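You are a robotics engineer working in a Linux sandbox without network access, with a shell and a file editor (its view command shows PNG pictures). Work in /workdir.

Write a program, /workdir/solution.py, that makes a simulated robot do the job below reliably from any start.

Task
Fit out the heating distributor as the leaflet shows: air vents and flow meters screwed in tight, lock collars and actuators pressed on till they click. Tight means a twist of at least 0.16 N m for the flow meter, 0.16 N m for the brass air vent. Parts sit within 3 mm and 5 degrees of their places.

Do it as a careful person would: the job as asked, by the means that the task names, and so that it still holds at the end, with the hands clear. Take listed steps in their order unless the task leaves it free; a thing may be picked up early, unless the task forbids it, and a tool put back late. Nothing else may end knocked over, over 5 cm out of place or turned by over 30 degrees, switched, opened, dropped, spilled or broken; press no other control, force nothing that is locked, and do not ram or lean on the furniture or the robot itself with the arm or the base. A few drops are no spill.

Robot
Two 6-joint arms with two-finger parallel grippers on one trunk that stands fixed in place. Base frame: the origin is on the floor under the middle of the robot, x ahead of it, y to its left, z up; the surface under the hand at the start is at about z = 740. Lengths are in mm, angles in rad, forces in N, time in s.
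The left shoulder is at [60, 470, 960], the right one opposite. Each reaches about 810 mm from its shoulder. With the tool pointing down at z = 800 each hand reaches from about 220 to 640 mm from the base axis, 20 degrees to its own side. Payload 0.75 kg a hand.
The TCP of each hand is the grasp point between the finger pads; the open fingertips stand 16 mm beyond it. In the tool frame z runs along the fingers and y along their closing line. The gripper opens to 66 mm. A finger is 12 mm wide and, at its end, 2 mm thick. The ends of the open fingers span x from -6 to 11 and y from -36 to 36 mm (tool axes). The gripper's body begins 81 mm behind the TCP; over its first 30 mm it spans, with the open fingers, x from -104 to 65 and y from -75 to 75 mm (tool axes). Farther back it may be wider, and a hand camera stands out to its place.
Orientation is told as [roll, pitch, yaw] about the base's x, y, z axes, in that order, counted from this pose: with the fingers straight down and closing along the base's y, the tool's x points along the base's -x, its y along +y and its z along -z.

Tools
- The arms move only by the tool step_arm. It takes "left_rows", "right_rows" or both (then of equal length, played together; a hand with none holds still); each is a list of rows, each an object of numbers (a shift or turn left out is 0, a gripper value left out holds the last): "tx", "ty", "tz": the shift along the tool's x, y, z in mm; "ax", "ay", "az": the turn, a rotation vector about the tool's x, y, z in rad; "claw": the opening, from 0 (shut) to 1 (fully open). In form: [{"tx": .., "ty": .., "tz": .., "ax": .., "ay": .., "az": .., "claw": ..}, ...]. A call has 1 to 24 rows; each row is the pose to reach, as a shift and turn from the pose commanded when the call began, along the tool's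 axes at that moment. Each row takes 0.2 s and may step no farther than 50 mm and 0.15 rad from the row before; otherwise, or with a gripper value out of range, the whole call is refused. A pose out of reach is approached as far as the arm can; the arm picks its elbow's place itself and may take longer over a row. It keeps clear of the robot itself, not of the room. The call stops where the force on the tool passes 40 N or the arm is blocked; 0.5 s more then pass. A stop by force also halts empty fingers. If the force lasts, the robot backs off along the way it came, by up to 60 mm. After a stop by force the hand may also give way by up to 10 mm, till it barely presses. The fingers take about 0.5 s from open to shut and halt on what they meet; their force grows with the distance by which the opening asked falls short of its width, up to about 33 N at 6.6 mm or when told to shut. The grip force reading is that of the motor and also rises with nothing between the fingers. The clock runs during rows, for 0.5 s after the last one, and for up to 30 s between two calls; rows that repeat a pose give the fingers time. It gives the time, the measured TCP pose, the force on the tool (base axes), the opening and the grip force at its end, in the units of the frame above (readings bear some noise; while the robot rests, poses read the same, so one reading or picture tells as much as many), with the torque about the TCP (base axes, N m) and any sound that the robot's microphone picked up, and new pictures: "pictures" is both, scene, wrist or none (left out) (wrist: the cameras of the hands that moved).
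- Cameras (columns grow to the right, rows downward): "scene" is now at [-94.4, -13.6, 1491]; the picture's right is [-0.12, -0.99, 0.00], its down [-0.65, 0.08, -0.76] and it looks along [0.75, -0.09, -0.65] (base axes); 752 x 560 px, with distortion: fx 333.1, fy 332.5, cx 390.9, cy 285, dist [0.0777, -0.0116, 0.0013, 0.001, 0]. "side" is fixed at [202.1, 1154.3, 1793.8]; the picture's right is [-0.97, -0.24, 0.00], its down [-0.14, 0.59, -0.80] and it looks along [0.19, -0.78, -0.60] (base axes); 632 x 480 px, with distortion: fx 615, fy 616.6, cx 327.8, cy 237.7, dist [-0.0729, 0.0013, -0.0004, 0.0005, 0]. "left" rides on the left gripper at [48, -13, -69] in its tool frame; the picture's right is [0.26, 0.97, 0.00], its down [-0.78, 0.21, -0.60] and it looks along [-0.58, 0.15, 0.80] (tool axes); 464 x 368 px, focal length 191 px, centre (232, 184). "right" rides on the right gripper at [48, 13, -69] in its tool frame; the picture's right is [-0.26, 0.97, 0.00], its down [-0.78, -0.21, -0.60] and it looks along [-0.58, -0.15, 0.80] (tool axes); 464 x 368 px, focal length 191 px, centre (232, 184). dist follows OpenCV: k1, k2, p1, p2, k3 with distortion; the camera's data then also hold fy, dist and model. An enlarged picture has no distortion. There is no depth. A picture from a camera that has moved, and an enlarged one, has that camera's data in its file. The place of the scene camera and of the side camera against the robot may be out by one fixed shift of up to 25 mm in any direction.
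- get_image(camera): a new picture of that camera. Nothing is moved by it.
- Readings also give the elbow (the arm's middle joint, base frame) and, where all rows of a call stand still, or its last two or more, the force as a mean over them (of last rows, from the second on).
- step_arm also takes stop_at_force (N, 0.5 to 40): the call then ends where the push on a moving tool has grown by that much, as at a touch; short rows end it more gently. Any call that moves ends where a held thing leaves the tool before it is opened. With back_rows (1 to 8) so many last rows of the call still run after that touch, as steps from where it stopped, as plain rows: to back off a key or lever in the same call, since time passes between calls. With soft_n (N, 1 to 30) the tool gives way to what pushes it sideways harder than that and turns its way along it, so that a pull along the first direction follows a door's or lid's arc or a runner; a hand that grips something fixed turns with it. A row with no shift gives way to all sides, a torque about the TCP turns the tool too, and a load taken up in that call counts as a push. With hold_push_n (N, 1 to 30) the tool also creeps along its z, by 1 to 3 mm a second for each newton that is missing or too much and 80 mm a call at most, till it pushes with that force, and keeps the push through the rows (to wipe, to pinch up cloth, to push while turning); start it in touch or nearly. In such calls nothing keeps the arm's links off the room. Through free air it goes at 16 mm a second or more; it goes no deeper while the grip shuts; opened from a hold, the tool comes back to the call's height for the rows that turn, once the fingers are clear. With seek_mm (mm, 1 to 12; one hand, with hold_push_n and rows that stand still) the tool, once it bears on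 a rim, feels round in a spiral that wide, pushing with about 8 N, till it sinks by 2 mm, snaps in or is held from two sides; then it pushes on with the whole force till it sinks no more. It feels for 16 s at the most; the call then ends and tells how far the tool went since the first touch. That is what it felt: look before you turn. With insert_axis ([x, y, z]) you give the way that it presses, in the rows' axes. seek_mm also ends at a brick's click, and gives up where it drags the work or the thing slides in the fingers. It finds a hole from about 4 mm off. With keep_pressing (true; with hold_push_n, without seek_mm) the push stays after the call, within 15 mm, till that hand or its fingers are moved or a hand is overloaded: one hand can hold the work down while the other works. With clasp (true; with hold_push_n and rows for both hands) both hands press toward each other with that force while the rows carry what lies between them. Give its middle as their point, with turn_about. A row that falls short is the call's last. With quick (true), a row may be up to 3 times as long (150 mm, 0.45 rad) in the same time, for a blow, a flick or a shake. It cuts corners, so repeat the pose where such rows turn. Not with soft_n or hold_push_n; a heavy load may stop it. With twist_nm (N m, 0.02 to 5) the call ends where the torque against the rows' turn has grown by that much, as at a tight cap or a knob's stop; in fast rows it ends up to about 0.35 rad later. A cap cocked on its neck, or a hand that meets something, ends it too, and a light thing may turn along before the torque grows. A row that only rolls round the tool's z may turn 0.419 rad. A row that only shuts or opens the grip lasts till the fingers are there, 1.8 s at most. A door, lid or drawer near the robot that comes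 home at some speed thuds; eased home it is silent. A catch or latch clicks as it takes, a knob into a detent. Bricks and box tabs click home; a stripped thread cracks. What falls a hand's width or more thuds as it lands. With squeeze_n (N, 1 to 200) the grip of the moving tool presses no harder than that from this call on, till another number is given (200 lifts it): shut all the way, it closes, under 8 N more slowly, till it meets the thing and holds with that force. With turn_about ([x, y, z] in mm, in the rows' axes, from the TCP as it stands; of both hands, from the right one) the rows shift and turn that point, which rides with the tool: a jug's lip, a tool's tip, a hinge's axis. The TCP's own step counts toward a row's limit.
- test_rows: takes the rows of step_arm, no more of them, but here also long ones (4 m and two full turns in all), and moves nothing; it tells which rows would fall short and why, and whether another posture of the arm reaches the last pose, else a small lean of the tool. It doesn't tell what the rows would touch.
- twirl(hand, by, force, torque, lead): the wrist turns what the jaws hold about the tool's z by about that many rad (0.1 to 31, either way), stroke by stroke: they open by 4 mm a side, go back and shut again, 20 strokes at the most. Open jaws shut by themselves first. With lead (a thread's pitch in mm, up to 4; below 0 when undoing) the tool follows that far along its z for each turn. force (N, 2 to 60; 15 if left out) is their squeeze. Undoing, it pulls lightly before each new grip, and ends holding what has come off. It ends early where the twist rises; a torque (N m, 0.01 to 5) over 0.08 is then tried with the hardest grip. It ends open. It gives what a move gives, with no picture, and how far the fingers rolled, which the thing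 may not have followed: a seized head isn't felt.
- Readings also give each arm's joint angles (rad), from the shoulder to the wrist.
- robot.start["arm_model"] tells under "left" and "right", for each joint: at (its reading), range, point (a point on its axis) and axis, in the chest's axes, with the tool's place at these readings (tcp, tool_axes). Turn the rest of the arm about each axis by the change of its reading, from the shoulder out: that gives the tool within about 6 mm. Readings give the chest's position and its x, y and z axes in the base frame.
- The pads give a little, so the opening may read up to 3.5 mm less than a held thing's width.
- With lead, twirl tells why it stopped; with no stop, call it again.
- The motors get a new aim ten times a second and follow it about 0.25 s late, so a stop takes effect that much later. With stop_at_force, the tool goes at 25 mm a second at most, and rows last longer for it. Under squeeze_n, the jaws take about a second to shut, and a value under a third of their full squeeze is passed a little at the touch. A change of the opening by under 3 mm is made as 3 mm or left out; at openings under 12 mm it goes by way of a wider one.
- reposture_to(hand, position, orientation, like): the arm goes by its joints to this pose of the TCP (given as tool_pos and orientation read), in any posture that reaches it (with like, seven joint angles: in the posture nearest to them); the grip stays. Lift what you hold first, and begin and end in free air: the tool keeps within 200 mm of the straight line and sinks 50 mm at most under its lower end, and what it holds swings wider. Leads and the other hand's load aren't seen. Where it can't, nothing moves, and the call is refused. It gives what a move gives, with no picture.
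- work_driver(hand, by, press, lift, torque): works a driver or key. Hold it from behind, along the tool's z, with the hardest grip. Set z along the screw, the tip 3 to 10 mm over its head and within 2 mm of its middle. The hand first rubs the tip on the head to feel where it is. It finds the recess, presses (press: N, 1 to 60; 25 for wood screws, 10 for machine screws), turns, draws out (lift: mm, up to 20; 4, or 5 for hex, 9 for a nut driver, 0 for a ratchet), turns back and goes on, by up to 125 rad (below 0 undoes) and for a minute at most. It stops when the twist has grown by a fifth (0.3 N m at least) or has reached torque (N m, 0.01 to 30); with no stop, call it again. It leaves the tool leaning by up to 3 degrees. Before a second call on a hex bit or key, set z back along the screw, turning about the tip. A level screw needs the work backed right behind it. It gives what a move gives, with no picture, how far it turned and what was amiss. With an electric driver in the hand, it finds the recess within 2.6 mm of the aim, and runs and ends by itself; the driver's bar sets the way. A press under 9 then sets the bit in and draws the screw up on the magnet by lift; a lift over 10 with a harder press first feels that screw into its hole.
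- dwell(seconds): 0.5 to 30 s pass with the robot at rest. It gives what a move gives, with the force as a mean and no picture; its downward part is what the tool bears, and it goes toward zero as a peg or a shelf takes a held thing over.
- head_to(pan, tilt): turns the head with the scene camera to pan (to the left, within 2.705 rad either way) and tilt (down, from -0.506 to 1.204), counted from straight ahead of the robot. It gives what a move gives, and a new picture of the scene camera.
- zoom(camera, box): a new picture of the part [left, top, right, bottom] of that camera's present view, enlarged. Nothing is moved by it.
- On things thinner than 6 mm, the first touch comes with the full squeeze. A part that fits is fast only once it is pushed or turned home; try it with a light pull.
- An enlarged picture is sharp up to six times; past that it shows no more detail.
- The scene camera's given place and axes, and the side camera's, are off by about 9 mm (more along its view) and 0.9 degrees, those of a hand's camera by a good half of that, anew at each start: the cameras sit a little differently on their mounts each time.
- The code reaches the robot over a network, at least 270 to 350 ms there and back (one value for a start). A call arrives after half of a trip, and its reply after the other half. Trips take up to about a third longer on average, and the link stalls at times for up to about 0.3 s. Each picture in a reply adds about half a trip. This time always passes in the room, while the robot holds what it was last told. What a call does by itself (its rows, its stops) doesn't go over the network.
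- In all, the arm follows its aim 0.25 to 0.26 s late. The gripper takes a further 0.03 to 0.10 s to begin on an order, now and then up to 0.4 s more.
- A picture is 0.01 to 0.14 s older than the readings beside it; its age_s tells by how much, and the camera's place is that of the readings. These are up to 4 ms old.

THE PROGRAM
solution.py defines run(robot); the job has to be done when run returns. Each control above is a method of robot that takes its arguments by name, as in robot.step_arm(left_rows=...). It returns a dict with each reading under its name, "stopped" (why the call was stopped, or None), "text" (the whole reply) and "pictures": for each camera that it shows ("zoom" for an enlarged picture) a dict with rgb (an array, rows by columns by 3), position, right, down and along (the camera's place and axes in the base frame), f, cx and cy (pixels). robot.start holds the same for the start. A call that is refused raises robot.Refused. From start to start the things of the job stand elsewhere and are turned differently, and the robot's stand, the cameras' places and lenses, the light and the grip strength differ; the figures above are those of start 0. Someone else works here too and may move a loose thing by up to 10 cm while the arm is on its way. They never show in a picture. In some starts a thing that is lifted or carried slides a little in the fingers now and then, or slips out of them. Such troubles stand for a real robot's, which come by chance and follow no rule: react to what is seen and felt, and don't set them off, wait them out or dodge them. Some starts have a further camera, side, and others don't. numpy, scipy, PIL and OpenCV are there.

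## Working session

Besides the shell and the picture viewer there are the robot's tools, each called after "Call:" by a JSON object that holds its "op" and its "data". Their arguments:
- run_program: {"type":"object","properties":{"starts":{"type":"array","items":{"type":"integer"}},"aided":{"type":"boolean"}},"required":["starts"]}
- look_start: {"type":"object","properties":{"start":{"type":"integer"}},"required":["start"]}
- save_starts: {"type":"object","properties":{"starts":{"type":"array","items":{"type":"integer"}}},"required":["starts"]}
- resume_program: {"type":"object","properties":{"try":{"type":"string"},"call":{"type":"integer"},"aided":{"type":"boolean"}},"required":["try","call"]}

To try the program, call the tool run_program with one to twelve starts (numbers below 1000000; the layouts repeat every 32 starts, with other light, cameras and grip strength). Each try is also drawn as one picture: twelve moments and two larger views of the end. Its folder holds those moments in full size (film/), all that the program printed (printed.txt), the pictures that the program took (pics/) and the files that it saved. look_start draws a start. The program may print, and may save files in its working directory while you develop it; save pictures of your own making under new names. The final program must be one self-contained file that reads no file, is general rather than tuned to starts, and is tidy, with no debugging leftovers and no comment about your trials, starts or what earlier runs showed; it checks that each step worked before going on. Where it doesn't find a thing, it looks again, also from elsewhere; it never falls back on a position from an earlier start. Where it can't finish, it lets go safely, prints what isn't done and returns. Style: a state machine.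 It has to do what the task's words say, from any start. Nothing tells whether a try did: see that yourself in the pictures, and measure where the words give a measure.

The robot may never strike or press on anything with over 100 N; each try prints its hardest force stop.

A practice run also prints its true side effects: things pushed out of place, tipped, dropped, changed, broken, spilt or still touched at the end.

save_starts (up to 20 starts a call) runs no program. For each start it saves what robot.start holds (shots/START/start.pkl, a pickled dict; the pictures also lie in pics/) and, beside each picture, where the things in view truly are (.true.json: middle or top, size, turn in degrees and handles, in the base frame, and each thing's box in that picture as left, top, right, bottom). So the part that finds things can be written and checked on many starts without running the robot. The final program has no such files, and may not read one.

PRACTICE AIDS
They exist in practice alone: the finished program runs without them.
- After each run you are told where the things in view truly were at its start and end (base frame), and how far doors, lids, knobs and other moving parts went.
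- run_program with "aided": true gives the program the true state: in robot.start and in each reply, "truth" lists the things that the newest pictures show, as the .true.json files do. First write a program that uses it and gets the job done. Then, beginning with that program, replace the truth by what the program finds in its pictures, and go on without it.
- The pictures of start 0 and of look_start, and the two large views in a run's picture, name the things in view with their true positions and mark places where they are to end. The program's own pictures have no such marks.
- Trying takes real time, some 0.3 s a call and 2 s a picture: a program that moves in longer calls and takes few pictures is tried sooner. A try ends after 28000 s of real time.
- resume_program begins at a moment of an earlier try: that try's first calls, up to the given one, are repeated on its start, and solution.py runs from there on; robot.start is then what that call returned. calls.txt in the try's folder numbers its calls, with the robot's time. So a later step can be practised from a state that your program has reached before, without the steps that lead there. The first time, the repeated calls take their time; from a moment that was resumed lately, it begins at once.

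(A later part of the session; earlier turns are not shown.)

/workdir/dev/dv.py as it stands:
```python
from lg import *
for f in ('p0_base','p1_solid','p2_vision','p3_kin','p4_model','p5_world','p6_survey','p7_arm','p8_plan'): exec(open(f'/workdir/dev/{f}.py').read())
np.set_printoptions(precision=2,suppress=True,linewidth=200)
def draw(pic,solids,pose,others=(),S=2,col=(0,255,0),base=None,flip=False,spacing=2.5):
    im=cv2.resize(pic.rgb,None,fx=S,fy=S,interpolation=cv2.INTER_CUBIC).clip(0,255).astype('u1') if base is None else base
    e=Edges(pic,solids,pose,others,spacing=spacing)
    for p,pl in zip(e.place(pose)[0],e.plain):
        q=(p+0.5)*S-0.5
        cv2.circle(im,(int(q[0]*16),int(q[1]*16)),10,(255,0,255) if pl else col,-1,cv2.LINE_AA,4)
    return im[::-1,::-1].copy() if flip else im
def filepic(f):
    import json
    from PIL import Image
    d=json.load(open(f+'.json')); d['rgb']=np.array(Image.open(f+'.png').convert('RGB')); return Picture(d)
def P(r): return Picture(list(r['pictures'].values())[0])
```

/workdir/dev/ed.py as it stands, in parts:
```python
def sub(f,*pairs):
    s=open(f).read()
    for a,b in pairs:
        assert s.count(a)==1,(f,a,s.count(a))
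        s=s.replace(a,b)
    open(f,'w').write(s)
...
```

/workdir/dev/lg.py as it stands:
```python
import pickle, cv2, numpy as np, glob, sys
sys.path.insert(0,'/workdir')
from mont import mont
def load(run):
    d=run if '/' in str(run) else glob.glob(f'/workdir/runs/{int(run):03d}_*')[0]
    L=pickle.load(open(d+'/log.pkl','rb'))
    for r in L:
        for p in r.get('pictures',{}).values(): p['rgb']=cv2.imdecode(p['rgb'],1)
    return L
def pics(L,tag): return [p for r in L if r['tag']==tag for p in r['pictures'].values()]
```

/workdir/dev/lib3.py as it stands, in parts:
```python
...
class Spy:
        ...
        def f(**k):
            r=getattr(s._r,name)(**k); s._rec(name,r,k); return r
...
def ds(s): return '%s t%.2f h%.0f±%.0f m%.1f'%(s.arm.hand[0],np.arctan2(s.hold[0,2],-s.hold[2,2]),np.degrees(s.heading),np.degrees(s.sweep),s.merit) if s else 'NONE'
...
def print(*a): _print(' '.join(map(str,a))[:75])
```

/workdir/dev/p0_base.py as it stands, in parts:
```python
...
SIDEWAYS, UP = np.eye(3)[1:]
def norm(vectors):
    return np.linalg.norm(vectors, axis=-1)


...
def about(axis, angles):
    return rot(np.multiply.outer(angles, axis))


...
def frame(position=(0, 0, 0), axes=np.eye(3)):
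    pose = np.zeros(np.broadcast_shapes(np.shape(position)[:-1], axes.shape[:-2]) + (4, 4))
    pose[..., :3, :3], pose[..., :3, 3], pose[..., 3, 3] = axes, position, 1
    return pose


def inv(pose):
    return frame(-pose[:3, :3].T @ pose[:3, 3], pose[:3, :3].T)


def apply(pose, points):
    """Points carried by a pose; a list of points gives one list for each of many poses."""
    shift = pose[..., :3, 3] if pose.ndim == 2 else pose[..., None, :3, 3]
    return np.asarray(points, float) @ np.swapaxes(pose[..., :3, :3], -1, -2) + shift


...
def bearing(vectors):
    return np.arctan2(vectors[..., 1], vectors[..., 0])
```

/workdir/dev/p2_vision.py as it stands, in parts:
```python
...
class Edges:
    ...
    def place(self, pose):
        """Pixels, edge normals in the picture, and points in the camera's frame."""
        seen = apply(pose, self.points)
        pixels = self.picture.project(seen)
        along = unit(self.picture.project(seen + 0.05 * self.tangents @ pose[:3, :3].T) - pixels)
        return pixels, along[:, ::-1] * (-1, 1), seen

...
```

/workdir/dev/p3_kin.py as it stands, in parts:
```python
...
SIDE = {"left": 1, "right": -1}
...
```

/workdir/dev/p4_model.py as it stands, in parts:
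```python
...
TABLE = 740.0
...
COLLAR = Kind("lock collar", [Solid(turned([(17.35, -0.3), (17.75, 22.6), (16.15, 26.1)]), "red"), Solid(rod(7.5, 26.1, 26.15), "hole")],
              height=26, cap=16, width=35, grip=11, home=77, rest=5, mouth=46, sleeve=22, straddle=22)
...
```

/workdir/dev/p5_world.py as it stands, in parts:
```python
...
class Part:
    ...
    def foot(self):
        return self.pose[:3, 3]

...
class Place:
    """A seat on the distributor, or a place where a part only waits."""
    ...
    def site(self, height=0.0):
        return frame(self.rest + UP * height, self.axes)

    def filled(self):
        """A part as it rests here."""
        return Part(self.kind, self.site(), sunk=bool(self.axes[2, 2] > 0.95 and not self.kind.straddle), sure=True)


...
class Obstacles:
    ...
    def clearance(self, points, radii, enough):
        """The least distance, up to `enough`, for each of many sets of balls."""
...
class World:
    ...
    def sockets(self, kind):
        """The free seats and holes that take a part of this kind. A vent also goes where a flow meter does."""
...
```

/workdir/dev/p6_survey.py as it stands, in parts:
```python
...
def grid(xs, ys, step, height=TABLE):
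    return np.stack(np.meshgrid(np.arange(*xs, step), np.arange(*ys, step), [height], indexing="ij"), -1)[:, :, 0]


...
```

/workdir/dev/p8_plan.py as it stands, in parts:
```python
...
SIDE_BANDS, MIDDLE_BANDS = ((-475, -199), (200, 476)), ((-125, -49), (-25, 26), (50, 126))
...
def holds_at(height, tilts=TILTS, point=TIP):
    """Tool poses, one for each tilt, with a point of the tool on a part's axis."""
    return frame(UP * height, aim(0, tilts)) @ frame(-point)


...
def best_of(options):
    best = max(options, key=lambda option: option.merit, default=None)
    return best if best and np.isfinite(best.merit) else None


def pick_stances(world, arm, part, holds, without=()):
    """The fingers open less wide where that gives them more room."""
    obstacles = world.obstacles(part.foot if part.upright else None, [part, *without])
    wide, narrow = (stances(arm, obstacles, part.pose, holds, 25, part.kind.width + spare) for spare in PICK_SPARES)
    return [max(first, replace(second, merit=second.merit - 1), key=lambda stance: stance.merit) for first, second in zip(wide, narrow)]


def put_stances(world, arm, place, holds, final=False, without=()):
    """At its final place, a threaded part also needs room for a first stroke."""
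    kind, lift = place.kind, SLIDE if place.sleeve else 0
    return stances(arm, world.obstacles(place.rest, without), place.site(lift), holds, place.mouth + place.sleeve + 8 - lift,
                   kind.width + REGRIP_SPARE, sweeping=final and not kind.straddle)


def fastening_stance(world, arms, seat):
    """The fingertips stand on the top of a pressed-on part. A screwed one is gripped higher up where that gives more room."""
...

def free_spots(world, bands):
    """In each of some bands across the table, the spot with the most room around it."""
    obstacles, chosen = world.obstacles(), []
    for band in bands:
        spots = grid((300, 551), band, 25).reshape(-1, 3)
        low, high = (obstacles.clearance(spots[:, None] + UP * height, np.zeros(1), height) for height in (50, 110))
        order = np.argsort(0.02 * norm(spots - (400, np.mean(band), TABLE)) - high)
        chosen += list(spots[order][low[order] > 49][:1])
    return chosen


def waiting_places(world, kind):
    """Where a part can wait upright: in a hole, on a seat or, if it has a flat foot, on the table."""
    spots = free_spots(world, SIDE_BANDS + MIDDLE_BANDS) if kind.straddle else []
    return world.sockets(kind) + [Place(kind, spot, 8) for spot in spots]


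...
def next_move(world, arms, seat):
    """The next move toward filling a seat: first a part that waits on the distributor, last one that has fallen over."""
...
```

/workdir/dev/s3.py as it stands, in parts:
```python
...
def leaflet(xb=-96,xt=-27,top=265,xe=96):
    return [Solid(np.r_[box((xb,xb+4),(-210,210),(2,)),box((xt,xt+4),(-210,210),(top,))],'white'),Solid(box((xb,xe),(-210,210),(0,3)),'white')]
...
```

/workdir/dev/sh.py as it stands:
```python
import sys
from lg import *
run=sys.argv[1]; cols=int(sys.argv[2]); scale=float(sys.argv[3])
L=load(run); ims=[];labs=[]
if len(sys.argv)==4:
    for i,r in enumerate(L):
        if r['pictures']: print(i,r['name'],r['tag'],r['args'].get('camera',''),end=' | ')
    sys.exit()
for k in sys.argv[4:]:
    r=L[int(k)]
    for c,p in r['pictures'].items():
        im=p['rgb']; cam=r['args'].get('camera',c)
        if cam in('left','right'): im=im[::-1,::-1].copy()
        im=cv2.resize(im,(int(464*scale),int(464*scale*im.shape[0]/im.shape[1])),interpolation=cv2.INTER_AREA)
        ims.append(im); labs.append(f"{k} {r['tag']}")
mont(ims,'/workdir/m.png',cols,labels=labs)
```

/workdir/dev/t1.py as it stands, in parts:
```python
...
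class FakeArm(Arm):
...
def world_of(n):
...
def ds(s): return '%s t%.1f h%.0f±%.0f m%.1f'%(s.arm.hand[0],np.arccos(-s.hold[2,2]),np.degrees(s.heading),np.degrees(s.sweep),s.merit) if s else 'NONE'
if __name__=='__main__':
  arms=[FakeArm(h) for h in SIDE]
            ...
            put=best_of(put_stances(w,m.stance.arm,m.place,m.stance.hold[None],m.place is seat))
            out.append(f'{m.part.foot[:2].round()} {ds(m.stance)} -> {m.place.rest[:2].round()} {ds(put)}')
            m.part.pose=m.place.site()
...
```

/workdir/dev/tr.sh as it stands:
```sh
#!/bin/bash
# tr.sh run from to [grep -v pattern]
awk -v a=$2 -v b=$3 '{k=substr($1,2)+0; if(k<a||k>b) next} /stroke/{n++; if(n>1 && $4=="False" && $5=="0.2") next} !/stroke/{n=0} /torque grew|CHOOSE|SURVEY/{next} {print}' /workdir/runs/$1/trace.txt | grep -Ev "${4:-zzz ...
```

```bash
cd /workdir/dev && ./tr.sh 021_start11 425 475; ./tr.sh 021_start11 1380 1425; ./tr.sh 021_start2 1180 1215;  ./tr.sh 021_start11 860 895; python3 sh.py /workdir/runs/021_start11 3 1 | tr '|' '\n' | awk '($1>=440&&$1<=456)||($1>=1395&&$1<=1430)||($1>=864&&$1<=885)' | tr '\n' '|'
```

```text
[428] loose met[ 604 -240] met[ 598 -179] met[ 609 -299] col[679 336] col[694 263] col[727 399] act[409 223] act[453 339] act[554 265] block True
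[428] move flow meter [ 608.6 -298.9 751. ] r t0.80 h70±0 m6.9 -> [604.7 21.2 817.5] 4.4
[428] PICK t=956 cpu=106
[431] find 0.32 n146 [ 3.2 1.5 -0.9] TRUE d[-1.3 0.2 0. ] tilt 0
[434] find 0.38 n165 [ 0.2 -0.8 1.4] TRUE d[-4.5 -1.4 0.9] tilt 0
[437] closed 24.4 F[3.2 0.2 4.2] Tz 0.15
[440] hold 0.51 w 24.4 tip [ 1.6 -0.1 18.6] tilt [-1.1 -2.1] TRUE d[-4.6 -2.1 -0.6] tilt 0
[440] PUT t=983 cpu=108
[444] bearings True 0.38 n645 [ 0.1 0.2 -0. ]
[445] hold 0.57 w 24.4 tip [ 1.6 -0. 18.6] tilt [-0.2 0.1] TRUE d[-0.6 -0.6 0.5] tilt 2
[446] settled [-0.9 0.6 -0.8]
[447] bearings True 0.36 n673 [0. 0.5 0.7]
[448] hold 0.52 w 24.4 tip [ 1.5 -0. 18.6] tilt [-0.6 -0.5] TRUE d[-0.5 -0.3 1.1] tilt 2
[449] settled [-0.9 -0.3 -1. ]
[451] >> stopped in row 12 (right hand): the force on the tool passed its limit at 40 N (the readings are from after th 
[451] SETBACK the right arm was stopped: stopped in row 12 (right hand): the force on the tool passed its limit at 40 N (the readings are from after t
[451] RECOVER t=1004 cpu=110
[453] PUT t=1007 cpu=110
[456] bearings True 0.39 n669 [ 0. -0.3 -0.5]
[457] hold 0.56 w 24.4 tip [ 0.4 0. 18.8] tilt [-1.9 -2.7] TRUE d[-1.5 -2.2 1.5] tilt 2
[458] settled [ 0.6 -0.7 -1.1]
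[459] bearings True 0.36 n678 [ 0.1 -0.4 0.1]
[460] hold 0.56 w 24.4 tip [ 0.3 0. 18.7] tilt [-0.5 -0.3] TRUE d[-1. 0.1 0.9] tilt 2
[461] settled [-0.7 0.1 1.1]
[462] lower True [ 1. 0.2 -0.6] to 0.0 F[-6. -6.4 5.7] Tz 0.0
[463] bearings True 0.33 n730 [ 0. -0.1 -0.1]
[464] hold 0.53 w 24.4 tip [ 0.2 -0. 18.9] tilt [-0.8 -0.8] TRUE d[-1.3 -0.7 1.3] tilt 0
[472] loose met[ 604 -240] met[605 21] met[ 598 -179] col[679 336] col[727 399] col[694 263] act[409 223] act[453 339] act[554 265] block True
[472] move flow meter [604.7 21.2 817.5] l t0.70 h-40±0 m8.6 -> [604.2 76.2 817.5] 3.9
[472] PICK t=1038 cpu=124
[1380] settled [0.4 0.9 0.7]
[1381] bearings True 0.32 n548 [0.1 0. 0. ]
[1382] hold 0.52 w 33.2 tip [ 1.5 0.1 13.9] tilt [0.1 0. ] TRUE d[ 0.6 0. -1.8] tilt 0
[1383] settled [ 0.5 -0.1 0.4]
[1384] lower True [-1. -0.1 24.4] to 29 F[ 1.3 -2. 3. ] Tz 0.21
[1385] lower True [-0.9 0.5 -3.6] to 0.0 F[ 2.5 -2. 3.7] Tz 0.17
[1386] bearings True 0.38 n718 [ 0.2 -0. 0.2]
[1387] hold 0.54 w 33.2 tip [ 1.4 0.1 14. ] tilt [ 0.1 -0.4] TRUE d[ 0.6 -0.5 -0.5] tilt 0
[1395] loose col[605 21] col[679 336] col[694 263] act[409 223] act[453 339] act[554 265] block True
[1395] move lock collar [604.7 21.2 822. ] r t1.00 h75±0 m7.6 -> [605.1 -33.8 822. ] 7.6
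[1395] PICK t=2713 cpu=253
[1399] find 0.59 n72 [-1. 0.7 -4.4] TRUE d[ 0. 0. -4.] tilt 0
[1402] find 0.60 n75 [0.4 0.1 1.9] TRUE d[ 1. -0.7 0.4] tilt 0
[1405] closed 33.6 F[-7.6 -4.3 4.2] Tz -0.13
[1408] >> stopped in row 3 (right hand): the force on the tool passed its limit at 40 N (the readings are from after the 
[1408] SETBACK the right arm was stopped: stopped in row 3 (right hand): the force on the tool passed its limit at 40 N (the readings are from after t
[1408] RECOVER t=2740 cpu=254
[1410] >> stopped in row 4 (right hand): the force on the tool passed its limit at 40 N (the readings are from after the 
[1410] SETBACK the right arm was stopped: stopped in row 4 (right hand): the force on the tool passed its limit at 40 N (the readings are from after t
[1410] RECOVER t=2743 cpu=254
[1412] >> stopped in row 4 (right hand): the force on the tool passed its limit at 42 N (the readings are from after the 
[1412] SETBACK the right arm was stopped: stopped in row 4 (right hand): the force on the tool passed its limit at 42 N (the readings are from after t
[1412] RECOVER t=2746 cpu=254
[1414] >> stopped in row 4 (right hand): the force on the tool passed its limit at 42 N (the readings are from after the 
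[1414] SETBACK the right arm was stopped: stopped in row 4 (right hand): the force on the tool passed its limit at 42 N (the readings are from after t
[1414] RECOVER t=2750 cpu=254
[1416] >> stopped in row 4 (right hand): the force on the tool passed its limit at 40 N (the readings are from after the 
[1416] SETBACK the right arm was stopped: stopped in row 4 (right hand): the force on the tool passed its limit at 40 N (the readings are from after t
[1416] RECOVER t=2753 cpu=254
[1419] >> stopped in row 4 (right hand): the force on the tool passed its limit at 40 N (the readings are from after the 
[1419] SETBACK the right arm was stopped: stopped in row 4 (right hand): the force on the tool passed its limit at 40 N (the readings are from after t
[1419] RECOVER t=2758 cpu=254
[1422] >> stopped in row 3 (right hand): the force on the tool passed its limit at 40 N (the readings are from after the 
[1422] SETBACK the right arm was stopped: stopped in row 3 (right hand): the force on the tool passed its limit at 40 N (the readings are from after t
[1422] RECOVER t=2762 cpu=254
[1425] EXAMINE t=2767 cpu=254
[1183] loose act[530 143] col[572 -12] col[550 299] col[619 352] act[449 292] act[521 232] block True
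[1183] move lock collar [571.8 -11.8 822. ] r t1.00 h75±0 m7.6 -> [571.5 -66.8 822. ] 7.6
[1183] PICK t=2262 cpu=150
[1187] find 0.60 n69 [-1.1 -0.2 -4.4] TRUE d[ 0. 0. -4.] tilt 0
[1190] find 0.64 n64 [0.7 0.4 0.5] TRUE d[1.1 0.2 0.4] tilt 0
[1193] closed 33.9 F[8.8 5. 3.9] Tz 0.23
[1195] >> stopped in row 2 (right hand): the force on the tool passed its limit at 40 N (the readings are from after the 
[1195] SETBACK the right arm was stopped: stopped in row 2 (right hand): the force on the tool passed its limit at 40 N (the readings are from after t
[1195] RECOVER t=2286 cpu=150
[1197] PUT t=2289 cpu=151
[1200] bearings True 0.30 n249 [ 0. -0.2 0.4]
[1201] hold 0.57 w 33.9 tip [ 1.1 -0.1 12. ] tilt [-0.2 -0. ] TRUE d[ 0.3 -0.3 0. ] tilt 1
[1202] settled [ 1.3 -1.2 2.3]
[1203] bearings True 0.30 n315 [-0.1 -0. -0.3]
[1204] hold 0.58 w 33.9 tip [ 1.1 -0.1 12. ] tilt [-0.2 0. ] TRUE d[ 0.7 0.2 -0. ] tilt 1
[1205] settled [ 0.1 -1.4 1.4]
[1206] lower True [-1.3 -0.3 29.3] to 29 F[4.8 5.3 4.2] Tz -0.23
[1207] lower True [-1.2 -0.6 4.1] to 3.25 F[4.4 5. 5.3] Tz -0.22
[1208] bearings True 0.35 n662 [ 0. 0.3 -0. ]
[1209] hold 0.56 w 33.9 tip [ 1.2 -0.1 11.9] tilt [-0.3 0.1] TRUE d[ 0.3 0.4 -0.1] tilt 1
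[1213] fasten r t0.60 h40±0 m8.8
[1213] PRESS t=2317 cpu=153
[864] loose met[ 604 -240] met[ 598 -179] col[679 336] col[727 399] col[694 263] act[409 223] act[453 339] act[554 265] block True
[864] move flow meter [ 597.7 -179.5 751. ] r t0.90 h105±0 m6.1 -> [604.7 21.2 817.5] 5.2
[864] PICK t=1669 cpu=149
[868] find 0.31 n153 [2.9 0.9 0.3] TRUE d[-0.4 -0.3 0. ] tilt 0
[871] find 0.01 n10 None TRUE d[-3.3 -1.2 -0.3] tilt 0
[871] SETBACK the flow meter is not where it was seen
[871] RECOVER t=1699 cpu=149
[874] EXAMINE t=1704 cpu=150
[877] anyhow flow meter [ 603. -185.] 90 0.35 at [ 600. -178. 786.] tilt 0 az 0 TRUE d[-3.1 -1.6 1.9] tilt 0
[878] anyhow flow meter [ 600. -178.] 16 0.36 at [ 600. -178. 787.] tilt 0 az 0 TRUE d[-2.9 -1.4 0.9] tilt 0
[883] loose met[ 604 -240] met[ 600 -178] col[679 336] col[727 399] col[694 263] act[409 223] act[554 265] act[453 339] block True
[883] move flow meter [ 600.2 -178.5 750.1] r t0.90 h105±0 m5.2 -> [604.7 21.2 817.5] 5.1
[883] PICK t=1722 cpu=167
[887] find 0.32 n154 [0.5 0.6 1.2] TRUE d[-2.9 -1.4 0.9] tilt 0
[890] find 0.00 n0 None TRUE d[-3.4 -2. -0.2] tilt 0
[890] SETBACK the flow meter is not where it was seen
[890] RECOVER t=1751 cpu=167
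[893] EXAMINE t=1757 cpu=167
 440 zoom pick right | 444 get_image put right | 445 zoom put right | 447 get_image put right | 448 zoom put right | 456 get_image put right | 864 zoom survey scene | 868 get_image pick right | 871 get_image pick right | 877 zoom examine right | 878 zoom examine right | 882 zoom survey scene | 883 zoom survey scene | 1395 zoom survey scene | 1399 get_image pick right | 1402 get_image pick right | 1428 zoom examine right |
```

View /workdir/runs/021_start11/film.png

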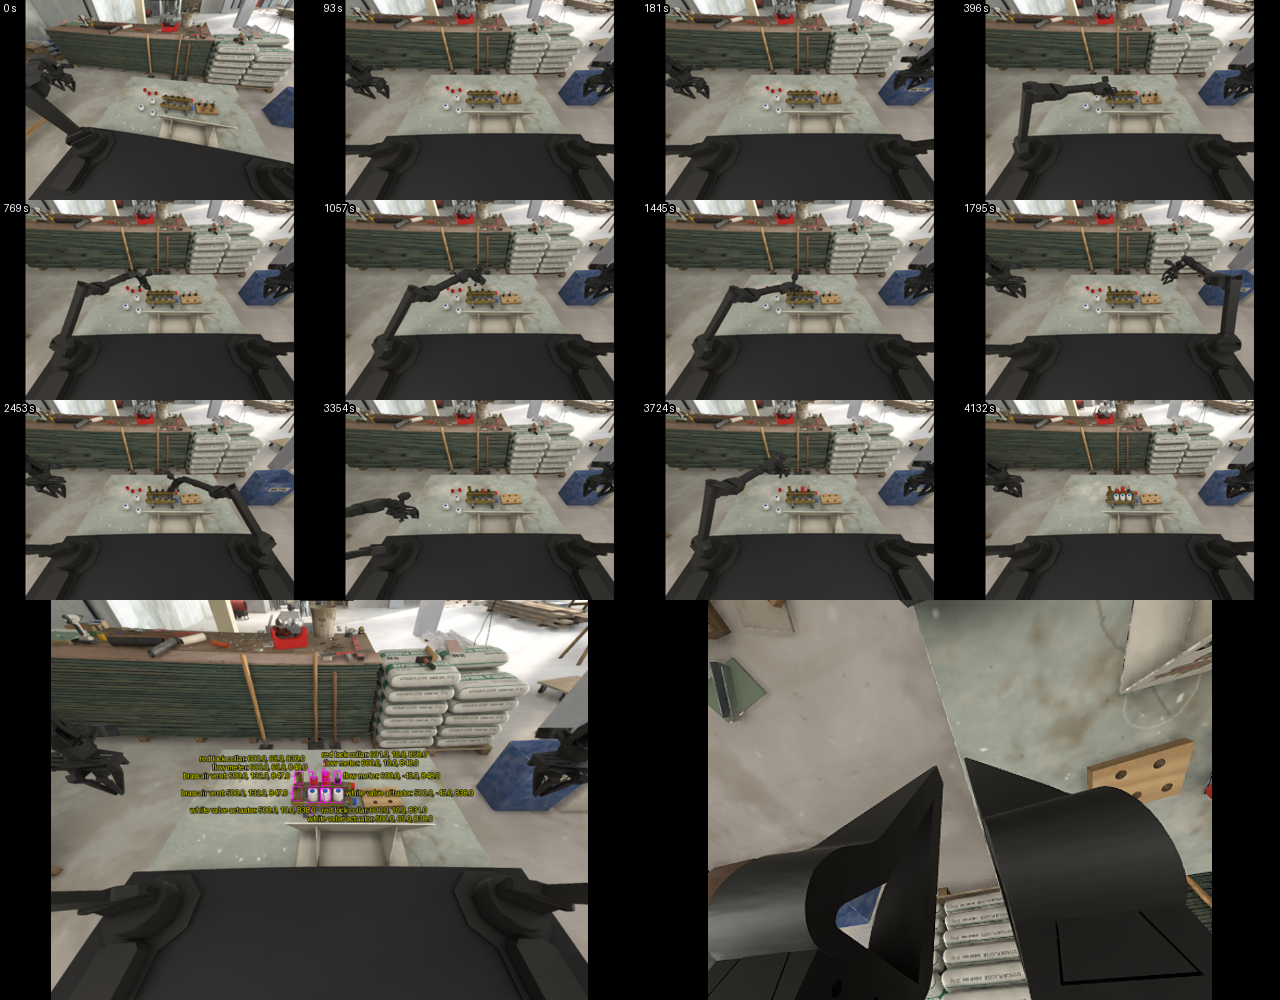

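```bash
cd /workdir/dev && cat > q1.py <<'E'
from dv import *
L=load(sys.argv[1]); 
for i in range(int(sys.argv[2]),int(sys.argv[3])):
    r=L[i]
    if r['name']!='step_arm': print(i,r['name']); continue
    h='left' if 'left_rows' in r['args'] else 'right'
    rows=r['args'][h+'_rows']
    tr=[t for t in r.get('truth') or [] if len(sys.argv)>4 and sys.argv[4] in t['name']]
    print(i,r['tag'],h[0],len(rows),np.array(r[h+'_tool_pos']),'F',np.array(r[h+'_ft_force']),'T',np.array(r[h+'_torque']),'w',r[h+'_grip_width'],'J',np.array(r[h+'_joint angles'])[[1,3,4,5,6]],'STOP' if r['stopped'] else '',r.get('heard') or '')
E
python3 q1.py /workdir/runs/021_start11 1400 1426; python3 q1.py /workdir/runs/021_start2 1190 1199; python3 q1.py /workdir/runs/021_start11 448 454;python3 q1.py /workdir/runs/021_start11 1034 1050; python3 sh.py /workdir/runs/021_start11 3 1 868 871 1399 1402 1428 447
```

```text
1400 pick r 2 [589.8   9.  863.9] F [-13.7 -10.3   2.5] T [-0.08  0.11  0.21] w 55.2 J [ 1.06  0.78  0.93  0.71 -1.25]  
1401 pick r 1 [591.    9.7 855.6] F [ 0.3 -0.8  3.6] T [-0.11  0.11  0.19] w 55.2 J [ 1.07  0.77  0.94  0.7  -1.27]  
1402 get_image
1403 pick r 1 [591.5   8.9 841.2] F [4.2 2.2 2.7] T [-0.11  0.17  0.22] w 55.2 J [ 1.1   0.78  0.96  0.68 -1.29]  
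1404 pick r 1 [591.1   8.8 838.3] F [-3.3 -1.7  2.8] T [ 0.    0.04 -0.01] w 55.2 J [ 1.1   0.78  0.97  0.67 -1.31]  
1405 pick r 2 [590.9   8.9 836.1] F [-7.6 -4.3  4.2] T [ 0.06 -0.11 -0.13] w 33.6 J [ 1.1   0.78  0.98  0.67 -1.32]  
1406 pick r 3 [589.9   7.3 837.1] F [ 17.8  15.  -13.7] T [ 0.41 -0.24  0.14] w 33.6 J [ 1.1   0.78  0.94  0.68 -1.27]  
1407 pick r 3 [590.    6.1 838.6] F [ 14.3  13.4 -16.8] T [ 0.36 -0.28 -0.17] w 33.2 J [ 1.09  0.78  0.93  0.69 -1.26]  
1408 pick r 3 [590.3   5.7 840. ] F [-7.3 -3.2 -0.5] T [0.08 0.13 0.15] w 33.2 J [ 1.09  0.78  0.94  0.69 -1.27] STOP 
1409 recover r 2 [590.5   5.9 840.3] F [10.4  5.9 -2.2] T [-0.11  0.09  0.21] w 33.2 J [ 1.09  0.77  0.94  0.69 -1.27]  
1410 recover r 4 [590.7   5.3 843.1] F [ 3.3  1.3 -0.5] T [-0.01  0.06  0.3 ] w 32.8 J [ 1.09  0.76  0.89  0.71 -1.22] STOP 
1411 recover r 2 [590.8   5.4 843.5] F [10.8  6.4 -1.4] T [-0.05  0.04  0.15] w 32.8 J [ 1.09  0.76  0.9   0.71 -1.22]  
1412 recover r 4 [590.6   5.1 844.5] F [ 8.7  6.1 -3.8] T [0.23 0.22 0.7 ] w 32.8 J [ 1.09  0.75  0.84  0.72 -1.17] STOP 
1413 recover r 2 [590.8   5.2 845. ] F [ 8.   5.6 -6. ] T [0.08 0.08 0.39] w 32.8 J [ 1.09  0.75  0.85  0.72 -1.17]  
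1414 recover r 4 [591.1   3.7 847.9] F [ 7.1  2.1 -1.9] T [-0.01  0.18  0.42] w 32.8 J [ 1.09  0.73  0.81  0.74 -1.13] STOP 
1415 recover r 2 [591.6   4.3 848.2] F [12.5  6.5 -0.9] T [-0.06  0.16  0.23] w 32.8 J [ 1.09  0.73  0.81  0.73 -1.13]  
1416 recover r 4 [590.9   3.1 850.9] F [ 1.4  2.  -5.7] T [0.63 0.41 0.83] w 33.0 J [ 1.09  0.71  0.76  0.76 -1.06] STOP 
1417 recover r 2 [591.    3.2 850.8] F [ 9.5  7.3 -5.2] T [0.3  0.24 0.63] w 32.8 J [ 1.09  0.71  0.76  0.76 -1.07]  
1418 recover r 4 [590.2   0.1 853.8] F [ 15.2  14.5 -26.3] T [0.75 0.12 0.91] w 33.4 J [ 1.09  0.68  0.69  0.8  -1.01]  
1419 recover r 4 [590.6  -0.6 855.1] F [-0.5  0.8 -6.2] T [0.65 0.48 0.95] w 32.8 J [ 1.09  0.67  0.68  0.81 -1.  ] STOP 
1420 recover r 2 [590.7  -0.5 855. ] F [ 5.4  3.7 -6.5] T [0.4  0.2  0.68] w 32.8 J [ 1.09  0.67  0.68  0.81 -1.  ]  
1421 recover r 4 [601.9 -18.3 861.1] F [ 18.6   6.8 -21. ] T [ 0.31 -0.02  0.62] w 6.0 J [ 1.09  0.63  0.62  0.87 -0.95]  
1422 recover r 4 [602.4 -18.6 861. ] F [ 2.1  2.7 -4.3] T [0.06 0.27 0.26] w 6.0 J [ 1.09  0.63  0.61  0.86 -0.94] STOP 
1423 recover r 2 [602.5 -18.6 861.1] F [-0.6  1.6 -4.8] T [ 0.12 -0.09  0.08] w 6.0 J [ 1.09  0.63  0.61  0.86 -0.94]  
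1424 recover r 2 [601.8 -18.6 860.9] F [-2.1 -1.5 -2.3] T [ 0.01 -0.21 -0.1 ] w 46.8 J [ 1.09  0.63  0.61  0.87 -0.94]  
1425 recover r 6 [602.6 -17.7 926.1] F [-4.4 -2.7 -4.7] T [ 0.17 -0.09 -0.09] w 46.8 J [ 1.05  0.48  0.54  1.01 -0.81]  
1190 get_image
1191 pick r 1 [596.4   2.3 847.6] F [-14.5  -8.7   3.8] T [-0.09  0.1   0.22] w 55.5 J [ 1.1   0.76  1.03  0.72 -1.38]  
1192 pick r 1 [598.4   2.4 846.1] F [1.2 0.5 3.7] T [-0.02  0.09  0.14] w 55.5 J [ 1.11  0.76  1.05  0.72 -1.41]  
1193 pick r 2 [598.1   2.3 843.3] F [8.8 5.  3.9] T [-0.04  0.1   0.23] w 33.9 J [ 1.11  0.76  1.06  0.72 -1.4 ]  
1194 pick r 3 [597.    1.7 846.3] F [ 28.8  22.6 -13.9] T [ 0.22 -0.42 -0.34] w 33.9 J [ 1.1   0.76  1.03  0.72 -1.36]  
1195 pick r 3 [597.    1.6 846.2] F [ 9.8  6.4 -2.5] T [0.04 0.01 0.14] w 33.9 J [ 1.1   0.76  1.03  0.72 -1.37] STOP 
1196 recover r 2 [597.4   2.1 849.6] F [-12.8  -6.7   1.1] T [ 0.05 -0.15 -0.25] w 33.9 J [ 1.1   0.75  1.03  0.73 -1.36]  
1197 recover r 4 [598.3   3.  888.8] F [ 8.4  5.1 -4.5] T [ 0.1  -0.12 -0.21] w 33.9 J [ 1.05  0.72  0.96  0.77 -1.25]  
1198 put r 24 [590.4 -41.3 934.3] F [2.5 3.5 3.6] T [-0.09  0.12 -0.26] w 33.9 J [ 1.    0.68 -0.98  1.08  1.35]  
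448 zoom
449 put r 1 [591.1  14.1 859. ] F [-16.3 -13.4   0.6] T [ 0.19 -0.16 -0.05] w 24.4 J [ 1.02  0.76  0.11  0.6  -0.21]  
450 put r 4 [591.8  14.6 854.4] F [-3.2 -2.4  6.7] T [-0.21  0.25  0.03] w 24.4 J [ 1.03  0.76  0.13  0.59 -0.22]  
451 put r 19 [592.9  14.5 853.5] F [8.9 7.  0.3] T [-0.14  0.25  0.04] w 24.4 J [ 1.03  0.76  0.15  0.58 -0.24] STOP 
452 recover r 2 [592.1  14.5 853.3] F [-7.3 -6.3 -2.2] T [ 0.19 -0.17 -0.08] w 24.4 J [ 1.03  0.76  0.14  0.58 -0.24]  
453 recover r 4 [592.1  12.7 888.9] F [-0.9 -0.3 -6.9] T [ 0.18 -0.14 -0.01] w 24.4 J [ 0.99  0.71  0.11  0.68 -0.2 ]  
1034 screw r 6 [592.7   8.1 839.3] F [-16.1  -9.7   2. ] T [ 0.06 -0.1  -0.06] w 38.2 J [ 1.13  0.66  0.73  0.76 -1.07]  
1035 screw r 1 [592.5   8.7 837.4] F [-17.2  -9.9   3.3] T [-0.03 -0.18 -0.14] w 38.2 J [ 1.15  0.63  0.73  0.77 -1.07]  
1036 screw r 2 [593.3   9.1 837.4] F [6.9 2.4 4.9] T [-0.35  0.24  0.24] w 24.4 J [ 1.15  0.63  0.73  0.77 -1.08]  
1037 screw r 8 [585.8  15.5 845.8] F [ 6.1  5.  -4.3] T [-0.01  0.14 -0.08] w 24.4 J [ 0.96  1.02 -0.09  0.24  0.08] STOP 
1038 screw r 2 [585.2  15.4 844.8] F [-1.6 -0.3 -1.4] T [-0.02 -0.04  0.02] w 38.4 J [ 0.96  1.02 -0.04  0.24  0.03]  
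1039 screw r 5 [592.4   9.2 841.5] F [-16.3  -9.9   3.2] T [ 0.   -0.17 -0.09] w 38.4 J [ 1.14  0.64  0.74  0.77 -1.08]  
1040 screw r 1 [592.8   8.9 836.3] F [1.3 0.6 1.1] T [-0.02  0.08  0.07] w 38.4 J [ 1.15  0.63  0.74  0.77 -1.07]  
1041 screw r 2 [593.1   8.7 836.1] F [-15.7  -9.5   3.1] T [ 0.18 -0.25 -0.16] w 24.4 J [ 1.15  0.63  0.73  0.78 -1.07]  
1042 screw r 8 [584.2  18.  845. ] F [ 6.4  1.3 -6.4] T [ 0.3  -0.06  0.16] w 24.4 J [ 0.97  1.   -0.48  0.28  0.55]  
1043 screw r 2 [581.1  19.3 842.3] F [ 6.4  9.8 -3.2] T [-0.15  0.03 -0.05] w 38.2 J [ 0.97  1.   -0.42  0.27  0.49]  
1044 screw r 6 [592.8   8.9 843.2] F [-16.2 -12.4   1.9] T [ 0.   -0.13 -0.07] w 38.2 J [ 1.13  0.65  0.73  0.76 -1.07]  
1045 screw r 1 [593.3   9.3 839.5] F [-17.9 -11.4   1.3] T [ 0.13 -0.12 -0.18] w 38.2 J [ 1.14  0.63  0.73  0.77 -1.08]  
1046 screw r 2 [593.3   9.5 839.5] F [-11.1  -7.7   3.1] T [-0.06 -0.16 -0.19] w 24.4 J [ 1.14  0.63  0.73  0.77 -1.08]  
1047 screw r 8 [588.1  12.9 845. ] F [-3.2  1.2 -4.3] T [ 0.14 -0.13 -0.12] w 24.4 J [ 0.97  0.99  0.44  0.3  -0.57] STOP 
1048 screw r 2 [587.4  12.9 844.3] F [-1.8 -0.9 -2.1] T [ 0.15 -0.17 -0.12] w 38.2 J [ 0.97  0.99  0.46  0.31 -0.58]  
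1049 screw r 4 [592.1   9.4 841.7] F [-17.5 -10.9   2.4] T [ 0.15 -0.13 -0.1 ] w 38.2 J [ 1.14  0.64  0.74  0.78 -1.07]  
```

View /workdir/m.png

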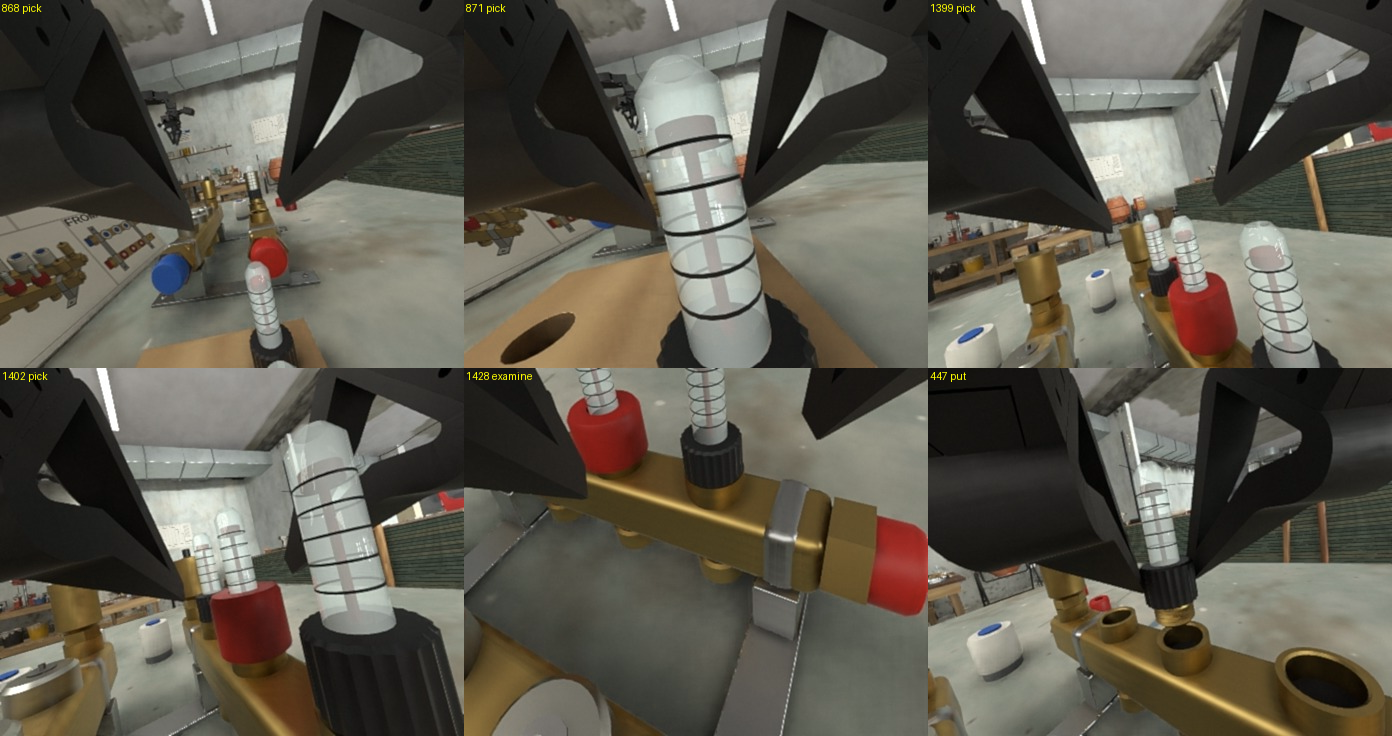

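```bash
cd /workdir/dev && cat ed.py && mkdir -p bak2 && cp p[0-9]_*.py lib3.py bak2/ && cat > e1.py <<'E'
from ed import *
sub('p8_plan.py',
('''def free_spots(world, bands):
    """In each of some bands across the table, the spot with the most room around it."""
    obstacles, chosen = world.obstacles(), []
    for band in bands:
        spots = grid((300, 551), band, 25).reshape(-1, 3)
        low, high = (obstacles.clearance(spots[:, None] + UP * height, np.zeros(1), height) for height in (50, 110))
        order = np.argsort(0.02 * norm(spots - (400, np.mean(band), TABLE)) - high)
        chosen += list(spots[order][low[order] > 49][:1])
    return chosen
''','''def free_spots(world, bands, radius=50):
    """In each of some bands across the table, the spot with the most room around it, if it is free within the radius."""
    obstacles, chosen = world.obstacles(), []
    for band in bands:
        spots = grid((300, 551), band, 12.5).reshape(-1, 3)
        low, high = (obstacles.clearance(spots[:, None] + UP * height, np.zeros(1), height) for height in (radius, 110))
        order = np.argsort(0.02 * norm(spots - (400, np.mean(band), TABLE)) - high)
        chosen += list(spots[order][low[order] > radius - 1][:1])
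    return chosen
'''),
('''    """Where a part can wait upright: in a hole, on a seat or, if it has a flat foot, on the table."""
    spots = free_spots(world, SIDE_BANDS + MIDDLE_BANDS) if kind.straddle else []
    return world.sockets(kind) + [Place(kind, spot, 8) for spot in spots]
''','''    """Where a part can wait upright: a threaded one in a hole, one with a flat foot on the table."""
    if not kind.straddle:
        return world.sockets(kind)
    return [Place(kind, spot, 8) for spot in free_spots(world, SIDE_BANDS + MIDDLE_BANDS, kind.width / 2 + 15)]
'''))
E
python3 e1.py; cat > t3.py <<'E'
from t1 import *
def mirrored(w):
    M=frame((550,0,0),about(UP,np.pi))@frame((-550,0,0))
    v=World(M@w.distributor); v.leaflet=M@w.leaflet; v.block=M@w.block
    v.loose=[Part(p.kind,frame((M@p.pose)[:3,3]),p.sunk) for p in w.loose]
    return v
def plan(w,arms,verbose=False):
    res=[]
    for seat in w.seats:
        out=[]; ms=[]
        for hop in range(3):
            m=next_move(w,arms,seat)
            if not m: out.append('NO MOVE'); ms.append('NO'); break
            w.loose.remove(m.part)
            put=best_of(put_stances(w,m.stance.arm,m.place,m.stance.hold[None],m.place is seat))
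            out.append(f'{m.part.foot[:2].round()} {ds(m.stance)} -> {m.place.rest[:2].round()} {ds(put)}')
            ms.append('%.0f'%min(m.stance.merit,put.merit))
            m.part.pose=m.place.site()
            if m.place is seat:
                seat.part=m.part; f=fastening_stance(w,arms,seat); out.append('F '+ds(f)); ms.append('F%.0f'%f.merit if f else 'FNO'); m.part.pose=frame(seat.home); seat.done=True; break
            w.loose.append(m.part)
        if verbose: print(' ',seat.kind.name[:5],' | '.join(out))
        res.append(seat.kind.name.split()[-1][0]+':'+','.join(ms))
    return res
if __name__=='__main__':
    arms=[FakeArm(h) for h in SIDE]
    for a in sys.argv[1:]:
        n=int(a.strip('mv')); w=world_of(n)
        if 'm' in a: w=mirrored(w)
        t0=time.time(); lf=apply(inv(w.distributor),w.leaflet[:3,3])[:2].round()
        print(a,lf,' '.join(plan(w,arms,'v' in a)),'%.0fs'%(time.time()-t0),flush=True)
E
export OMP_NUM_THREADS=1 OPENBLAS_NUM_THREADS=1; python3 t3.py 2v > o1.txt & python3 t3.py 11v > o2.txt; wait; cat o1.txt o2.txt
```

```text
def sub(f,*pairs):
    s=open(f).read()
    for a,b in pairs:
        assert s.count(a)==1,(f,a,s.count(a))
        s=s.replace(a,b)
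    open(f,'w').write(s)
def between(f,a,b,new):
    s=open(f).read(); i=s.index(a); j=s.index(b,i) if b else len(s)
    open(f,'w').write(s[:i]+new+s[j:])
  air v [ 502. -232.] r t0.8 h-30±0 m7.8 -> [600.  10.] r t0.8 h40±0 m8.4 | [600.  10.] l t0.7 h-40±0 m8.6 -> [500. 132.] l t0.7 h20±35 m7.2 | F l t0.5 h-40±50 m8.6
  air v [ 493. -302.] r t1.0 h-70±0 m7.3 -> [600.  65.] r t1.0 h35±0 m7.2 | [600.  65.] l t0.5 h-35±0 m8.9 -> [600. 132.] l t0.5 h-30±35 m8.1 | F l t0.5 h-30±35 m8.1
  flow  [ 573. -217.] r t0.7 h-10±0 m7.6 -> [600.  10.] r t0.7 h40±0 m7.2 | [600.  10.] l t0.7 h-40±0 m8.6 -> [600.  65.] l t0.7 h-5±10 m3.1 | F l t0.7 h-5±10 m1.6
  flow  [ 565. -276.] r t0.8 h-35±0 m6.8 -> [600.  10.] r t0.8 h40±20 m6.3 | F r t0.8 h40±20 m6.3
  flow  [ 557. -336.] r t0.7 h-20±0 m7.6 -> [600. -45.] r t0.7 h40±35 m7.2 | F r t0.7 h40±35 m7.3
  lock  NO MOVE
  lock  [723. 195.] l t0.9 h-50±0 m7.8 -> [600.  10.] l t0.9 h-10±0 m7.9 | F l t0.7 h-25±0 m8.5
  lock  [646. 374.] l t0.6 h20±0 m8.4 -> [600.  65.] l t0.6 h-20±0 m8.7 | F l t0.5 h-30±0 m8.9
  actua [549. 255.] l t0.5 h-55±0 m8.7 -> [500. -45.] l t0.5 h-50±0 m8.9 | F r t0.5 h45±0 m9.0
  actua [477. 314.] l t0.5 h-65±0 m8.5 -> [500.  10.] l t0.5 h-45±0 m9.0 | F l t0.5 h-45±0 m9.0
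  actua [558. 164.] l t1.2 h-85±0 m2.6 -> [500.  65.] l t1.2 h-80±0 m2.8 | F l t0.5 h-45±0 m9.0
2v [245. -34.] v:8,7,F9 v:7,8,F8 m:7,3,F2 m:6,F6 m:7,F7 c:NO c:8,F8 c:8,F9 a:9,F9 a:8,F9 a:3,F9 63s
  air v [ 525. -221.] r t0.8 h-25±0 m7.8 -> [600.  10.] r t0.8 h40±0 m8.4 | [600.  10.] l t0.7 h-40±0 m8.6 -> [500. 132.] l t0.7 h20±35 m7.2 | F l t0.5 h-40±50 m8.6
  air v [ 531. -291.] r t0.8 h-35±0 m7.8 -> [600.  10.] r t0.8 h40±0 m8.4 | [600.  10.] l t0.7 h-40±0 m8.6 -> [600. 132.] l t0.7 h-65±25 m6.8 | F l t0.5 h-30±35 m8.1
  flow  [ 600. -310.] r t0.8 h65±0 m6.9 -> [600.  10.] r t0.8 h45±0 m8.2 | [600.  10.] l t0.7 h-40±0 m8.6 -> [600.  65.] l t0.7 h-5±10 m3.4 | F l t0.7 h-5±10 m3.1
  flow  [ 595. -251.] r t0.9 h105±0 m6.2 -> [600.  10.] r t0.9 h50±20 m5.1 | F r t0.9 h50±15 m4.6
  flow  [ 591. -191.] r t0.7 h60±0 m7.7 -> [600. -45.] r t0.7 h40±25 m7.0 | F r t0.7 h40±25 m7.0
  lock  [726. 388.] l t1.0 h-55±0 m4.1 -> [600. -45.] l t1.0 h-20±0 m3.3 | F r t0.6 h40±0 m8.8
  lock  [678. 325.] l t0.9 h-75±0 m7.7 -> [600.  10.] l t0.9 h-10±0 m7.9 | F l t0.7 h-25±0 m8.5
  lock  [693. 252.] l t0.6 h-20±0 m8.8 -> [600.  65.] l t0.6 h-20±0 m8.7 | F l t0.5 h-30±0 m8.9
  actua [552. 255.] l t0.5 h-55±0 m8.7 -> [500. -45.] l t0.5 h-50±0 m8.9 | F r t0.5 h45±0 m9.0
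  actua [406. 214.] l t0.5 h-80±0 m8.5 -> [500.  10.] l t0.5 h-45±0 m9.0 | F l t0.5 h-45±0 m9.0
  actua [452. 330.] l t0.5 h25±0 m8.5 -> [500.  65.] l t0.5 h-75±0 m8.7 | F l t0.5 h-45±0 m9.0
11v [274. 101.] v:8,7,F9 v:8,7,F8 m:7,3,F3 m:5,F5 m:7,F7 c:3,F9 c:8,F8 c:9,F9 a:9,F9 a:8,F9 a:8,F9 52s
```

```bash
cd /workdir/dev && export OMP_NUM_THREADS=1 OPENBLAS_NUM_THREADS=1; cat > t4.py <<'E'
from t3 import *
arms=[FakeArm(h) for h in SIDE]
for n in (2,11):
    w=world_of(n); print(n,'leaflet',w.leaflet[:2,3],np.degrees(bearing(w.leaflet[:3,0])))
    for s in w.seats[:5]: s.part=Part(s.kind,frame(s.home)); s.done=True
    w.loose=[p for p in w.loose if p.kind.straddle]
    print([p.rest for p in waiting_places(w,COLLAR)])
    H=holds_at(COLLAR.grip)
    for y in range(-150,151,50):
        row=[]
        for x in (410,425,440,455):
            p=Place(COLLAR,np.array([x,y,740.]),8)
            low=w.obstacles().clearance(np.array([[[x,y,770.]]]),np.zeros(1),30)[0]
            a=best_of(put_stances(w,arms[0],p,H)); b=best_of(pick_stances(w,arms[1],p.filled(),H))
            row.append('%2.0f %-20s %-20s'%(low,ds(a),ds(b)))
        print(y,' | '.join(row))
for n in range(20):
    w=world_of(n); print(n,apply(inv(w.distributor),w.leaflet[:3,3])[:2].round(),np.degrees(bearing((inv(w.distributor)@w.leaflet)[:3,0])).round(),end='; ')
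E
python3 t4.py
```

```text
2 leaflet [305.16  43.59] 174.4973999579567
[array([ 387.5, -337.5,  740. ]), array([375., 375., 740.]), array([ 425., -125.,  740.]), array([437.5, -12.5, 740. ]), array([450.,  50., 740.])]
-150 23 NONE                 r t0.3 h165±0 m7.9   | 30 NONE                 r t0.7 h120±0 m8.0   | 30 NONE                 r t0.5 h85±0 m8.5    | 30 NONE                 r t0.5 h90±0 m8.5   
-100 18 NONE                 r t0.3 h165±0 m1.8   | 30 NONE                 r t0.2 h175±0 m7.7   | 30 NONE                 r t0.2 h25±0 m7.0    | 24 NONE                 r t0.2 h0±0 m8.1    
-50 13 NONE                 r t0.3 h175±0 m0.7   | 28 NONE                 r t0.3 h170±0 m2.2   | 30 NONE                 r t0.2 h-5±0 m6.8    | 29 NONE                 r t0.2 h0±0 m6.4    
0  9 NONE                 NONE                 | 23 NONE                 NONE                 | 30 NONE                 r t0.2 h30±0 m1.0    | 29 NONE                 NONE                
50  4 NONE                 NONE                 | 19 NONE                 NONE                 | 30 NONE                 NONE                 | 29 l t0.2 h-10±0 m2.1   NONE                
100 -1 NONE                 NONE                 | 14 NONE                 NONE                 | 29 NONE                 NONE                 | 28 NONE                 NONE                
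150 -3 NONE                 NONE                 |  9 NONE                 NONE                 | 24 NONE                 NONE                 | 29 NONE                 NONE                
11 leaflet [275.6 -90.7] 179.0
[array([ 437.5, -362.5,  740. ]), array([337.5, 350. , 740. ]), array([ 412.5, -100. ,  740. ]), array([412.5, -12.5, 740. ]), array([425. ,  87.5, 740. ])]
-150 30 NONE                 r t0.6 h135±0 m8.1   | 30 NONE                 r t0.5 h95±0 m8.5    | 30 NONE                 r t0.3 h40±0 m8.6    | 30 NONE                 r t0.3 h40±0 m8.6   
-100 30 l t0.5 h-100±0 m-3.6 r t0.3 h155±0 m8.0   | 30 l t0.5 h-80±0 m2.9   r t0.2 h-25±0 m8.0   | 30 l t0.6 h-65±0 m3.0   r t0.2 h25±0 m8.3    | 24 NONE                 r t0.4 h0±0 m8.4    
-50 30 l t0.5 h-110±0 m2.2  r t0.2 h155±0 m7.2   | 30 l t0.3 h-80±0 m8.3   r t0.2 h-25±0 m7.7   | 30 l t0.4 h-50±0 m4.5   r t0.2 h10±0 m8.2    | 29 l t0.5 h-35±0 m2.1   r t0.4 h0±0 m8.4    
0 30 l t0.3 h-145±0 m5.5  r t0.4 h115±0 m0.9   | 30 l t0.3 h-85±0 m8.4   r t0.3 h80±0 m7.4    | 30 l t0.2 h-20±0 m8.2   r t0.4 h50±0 m4.3    | 29 l t0.3 h-10±0 m8.3   r t0.4 h20±0 m3.7   
50 30 l t0.2 h-155±0 m6.4  NONE                 | 30 l t0.3 h-85±0 m8.2   r t0.6 h85±0 m3.9    | 30 l t0.2 h-20±0 m8.2   r t0.5 h55±0 m1.8    | 29 l t0.4 h10±0 m8.4    NONE                
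100 30 l t0.2 h-150±0 m5.9  NONE                 | 30 l t0.2 h85±0 m7.7    NONE                 | 30 l t0.2 h-20±0 m7.2   NONE                 | 28 l t0.5 h30±0 m5.2    NONE                
150 30 l t0.4 h-80±0 m8.4   NONE                 | 30 l t0.3 h-60±0 m8.4   NONE                 | 30 l t0.5 h45±0 m8.4    NONE                 | 29 l t0.6 h35±0 m5.7    NONE                
0 [267. -81.] -11.0; 1 [231. 104.] 17.0; 2 [245. -34.] -6.0; 3 [241.  -3.] -8.0; 4 [238.  54.] 11.0; 5 [239.  98.] 7.0; 6 [216. -94.] 2.0; 7 [224.  78.] -2.0; 8 [238. -74.] 3.0; 9 [271. -82.] -9.0; 10 [252. -78.] 1.0; 11 [274. 101.] -1.0; 12 [226. -39.] -1.0; 13 [259.  54.] -3.0; 14 [282. -86.] -8.0; 15 [ 247. -110.] -14.0; 16 [ 232. -124.] -16.0; 17 [304. -93.] 2.0; 18 [226.   1.] 2.0; 19 [253. -72.] 6.0; 
```

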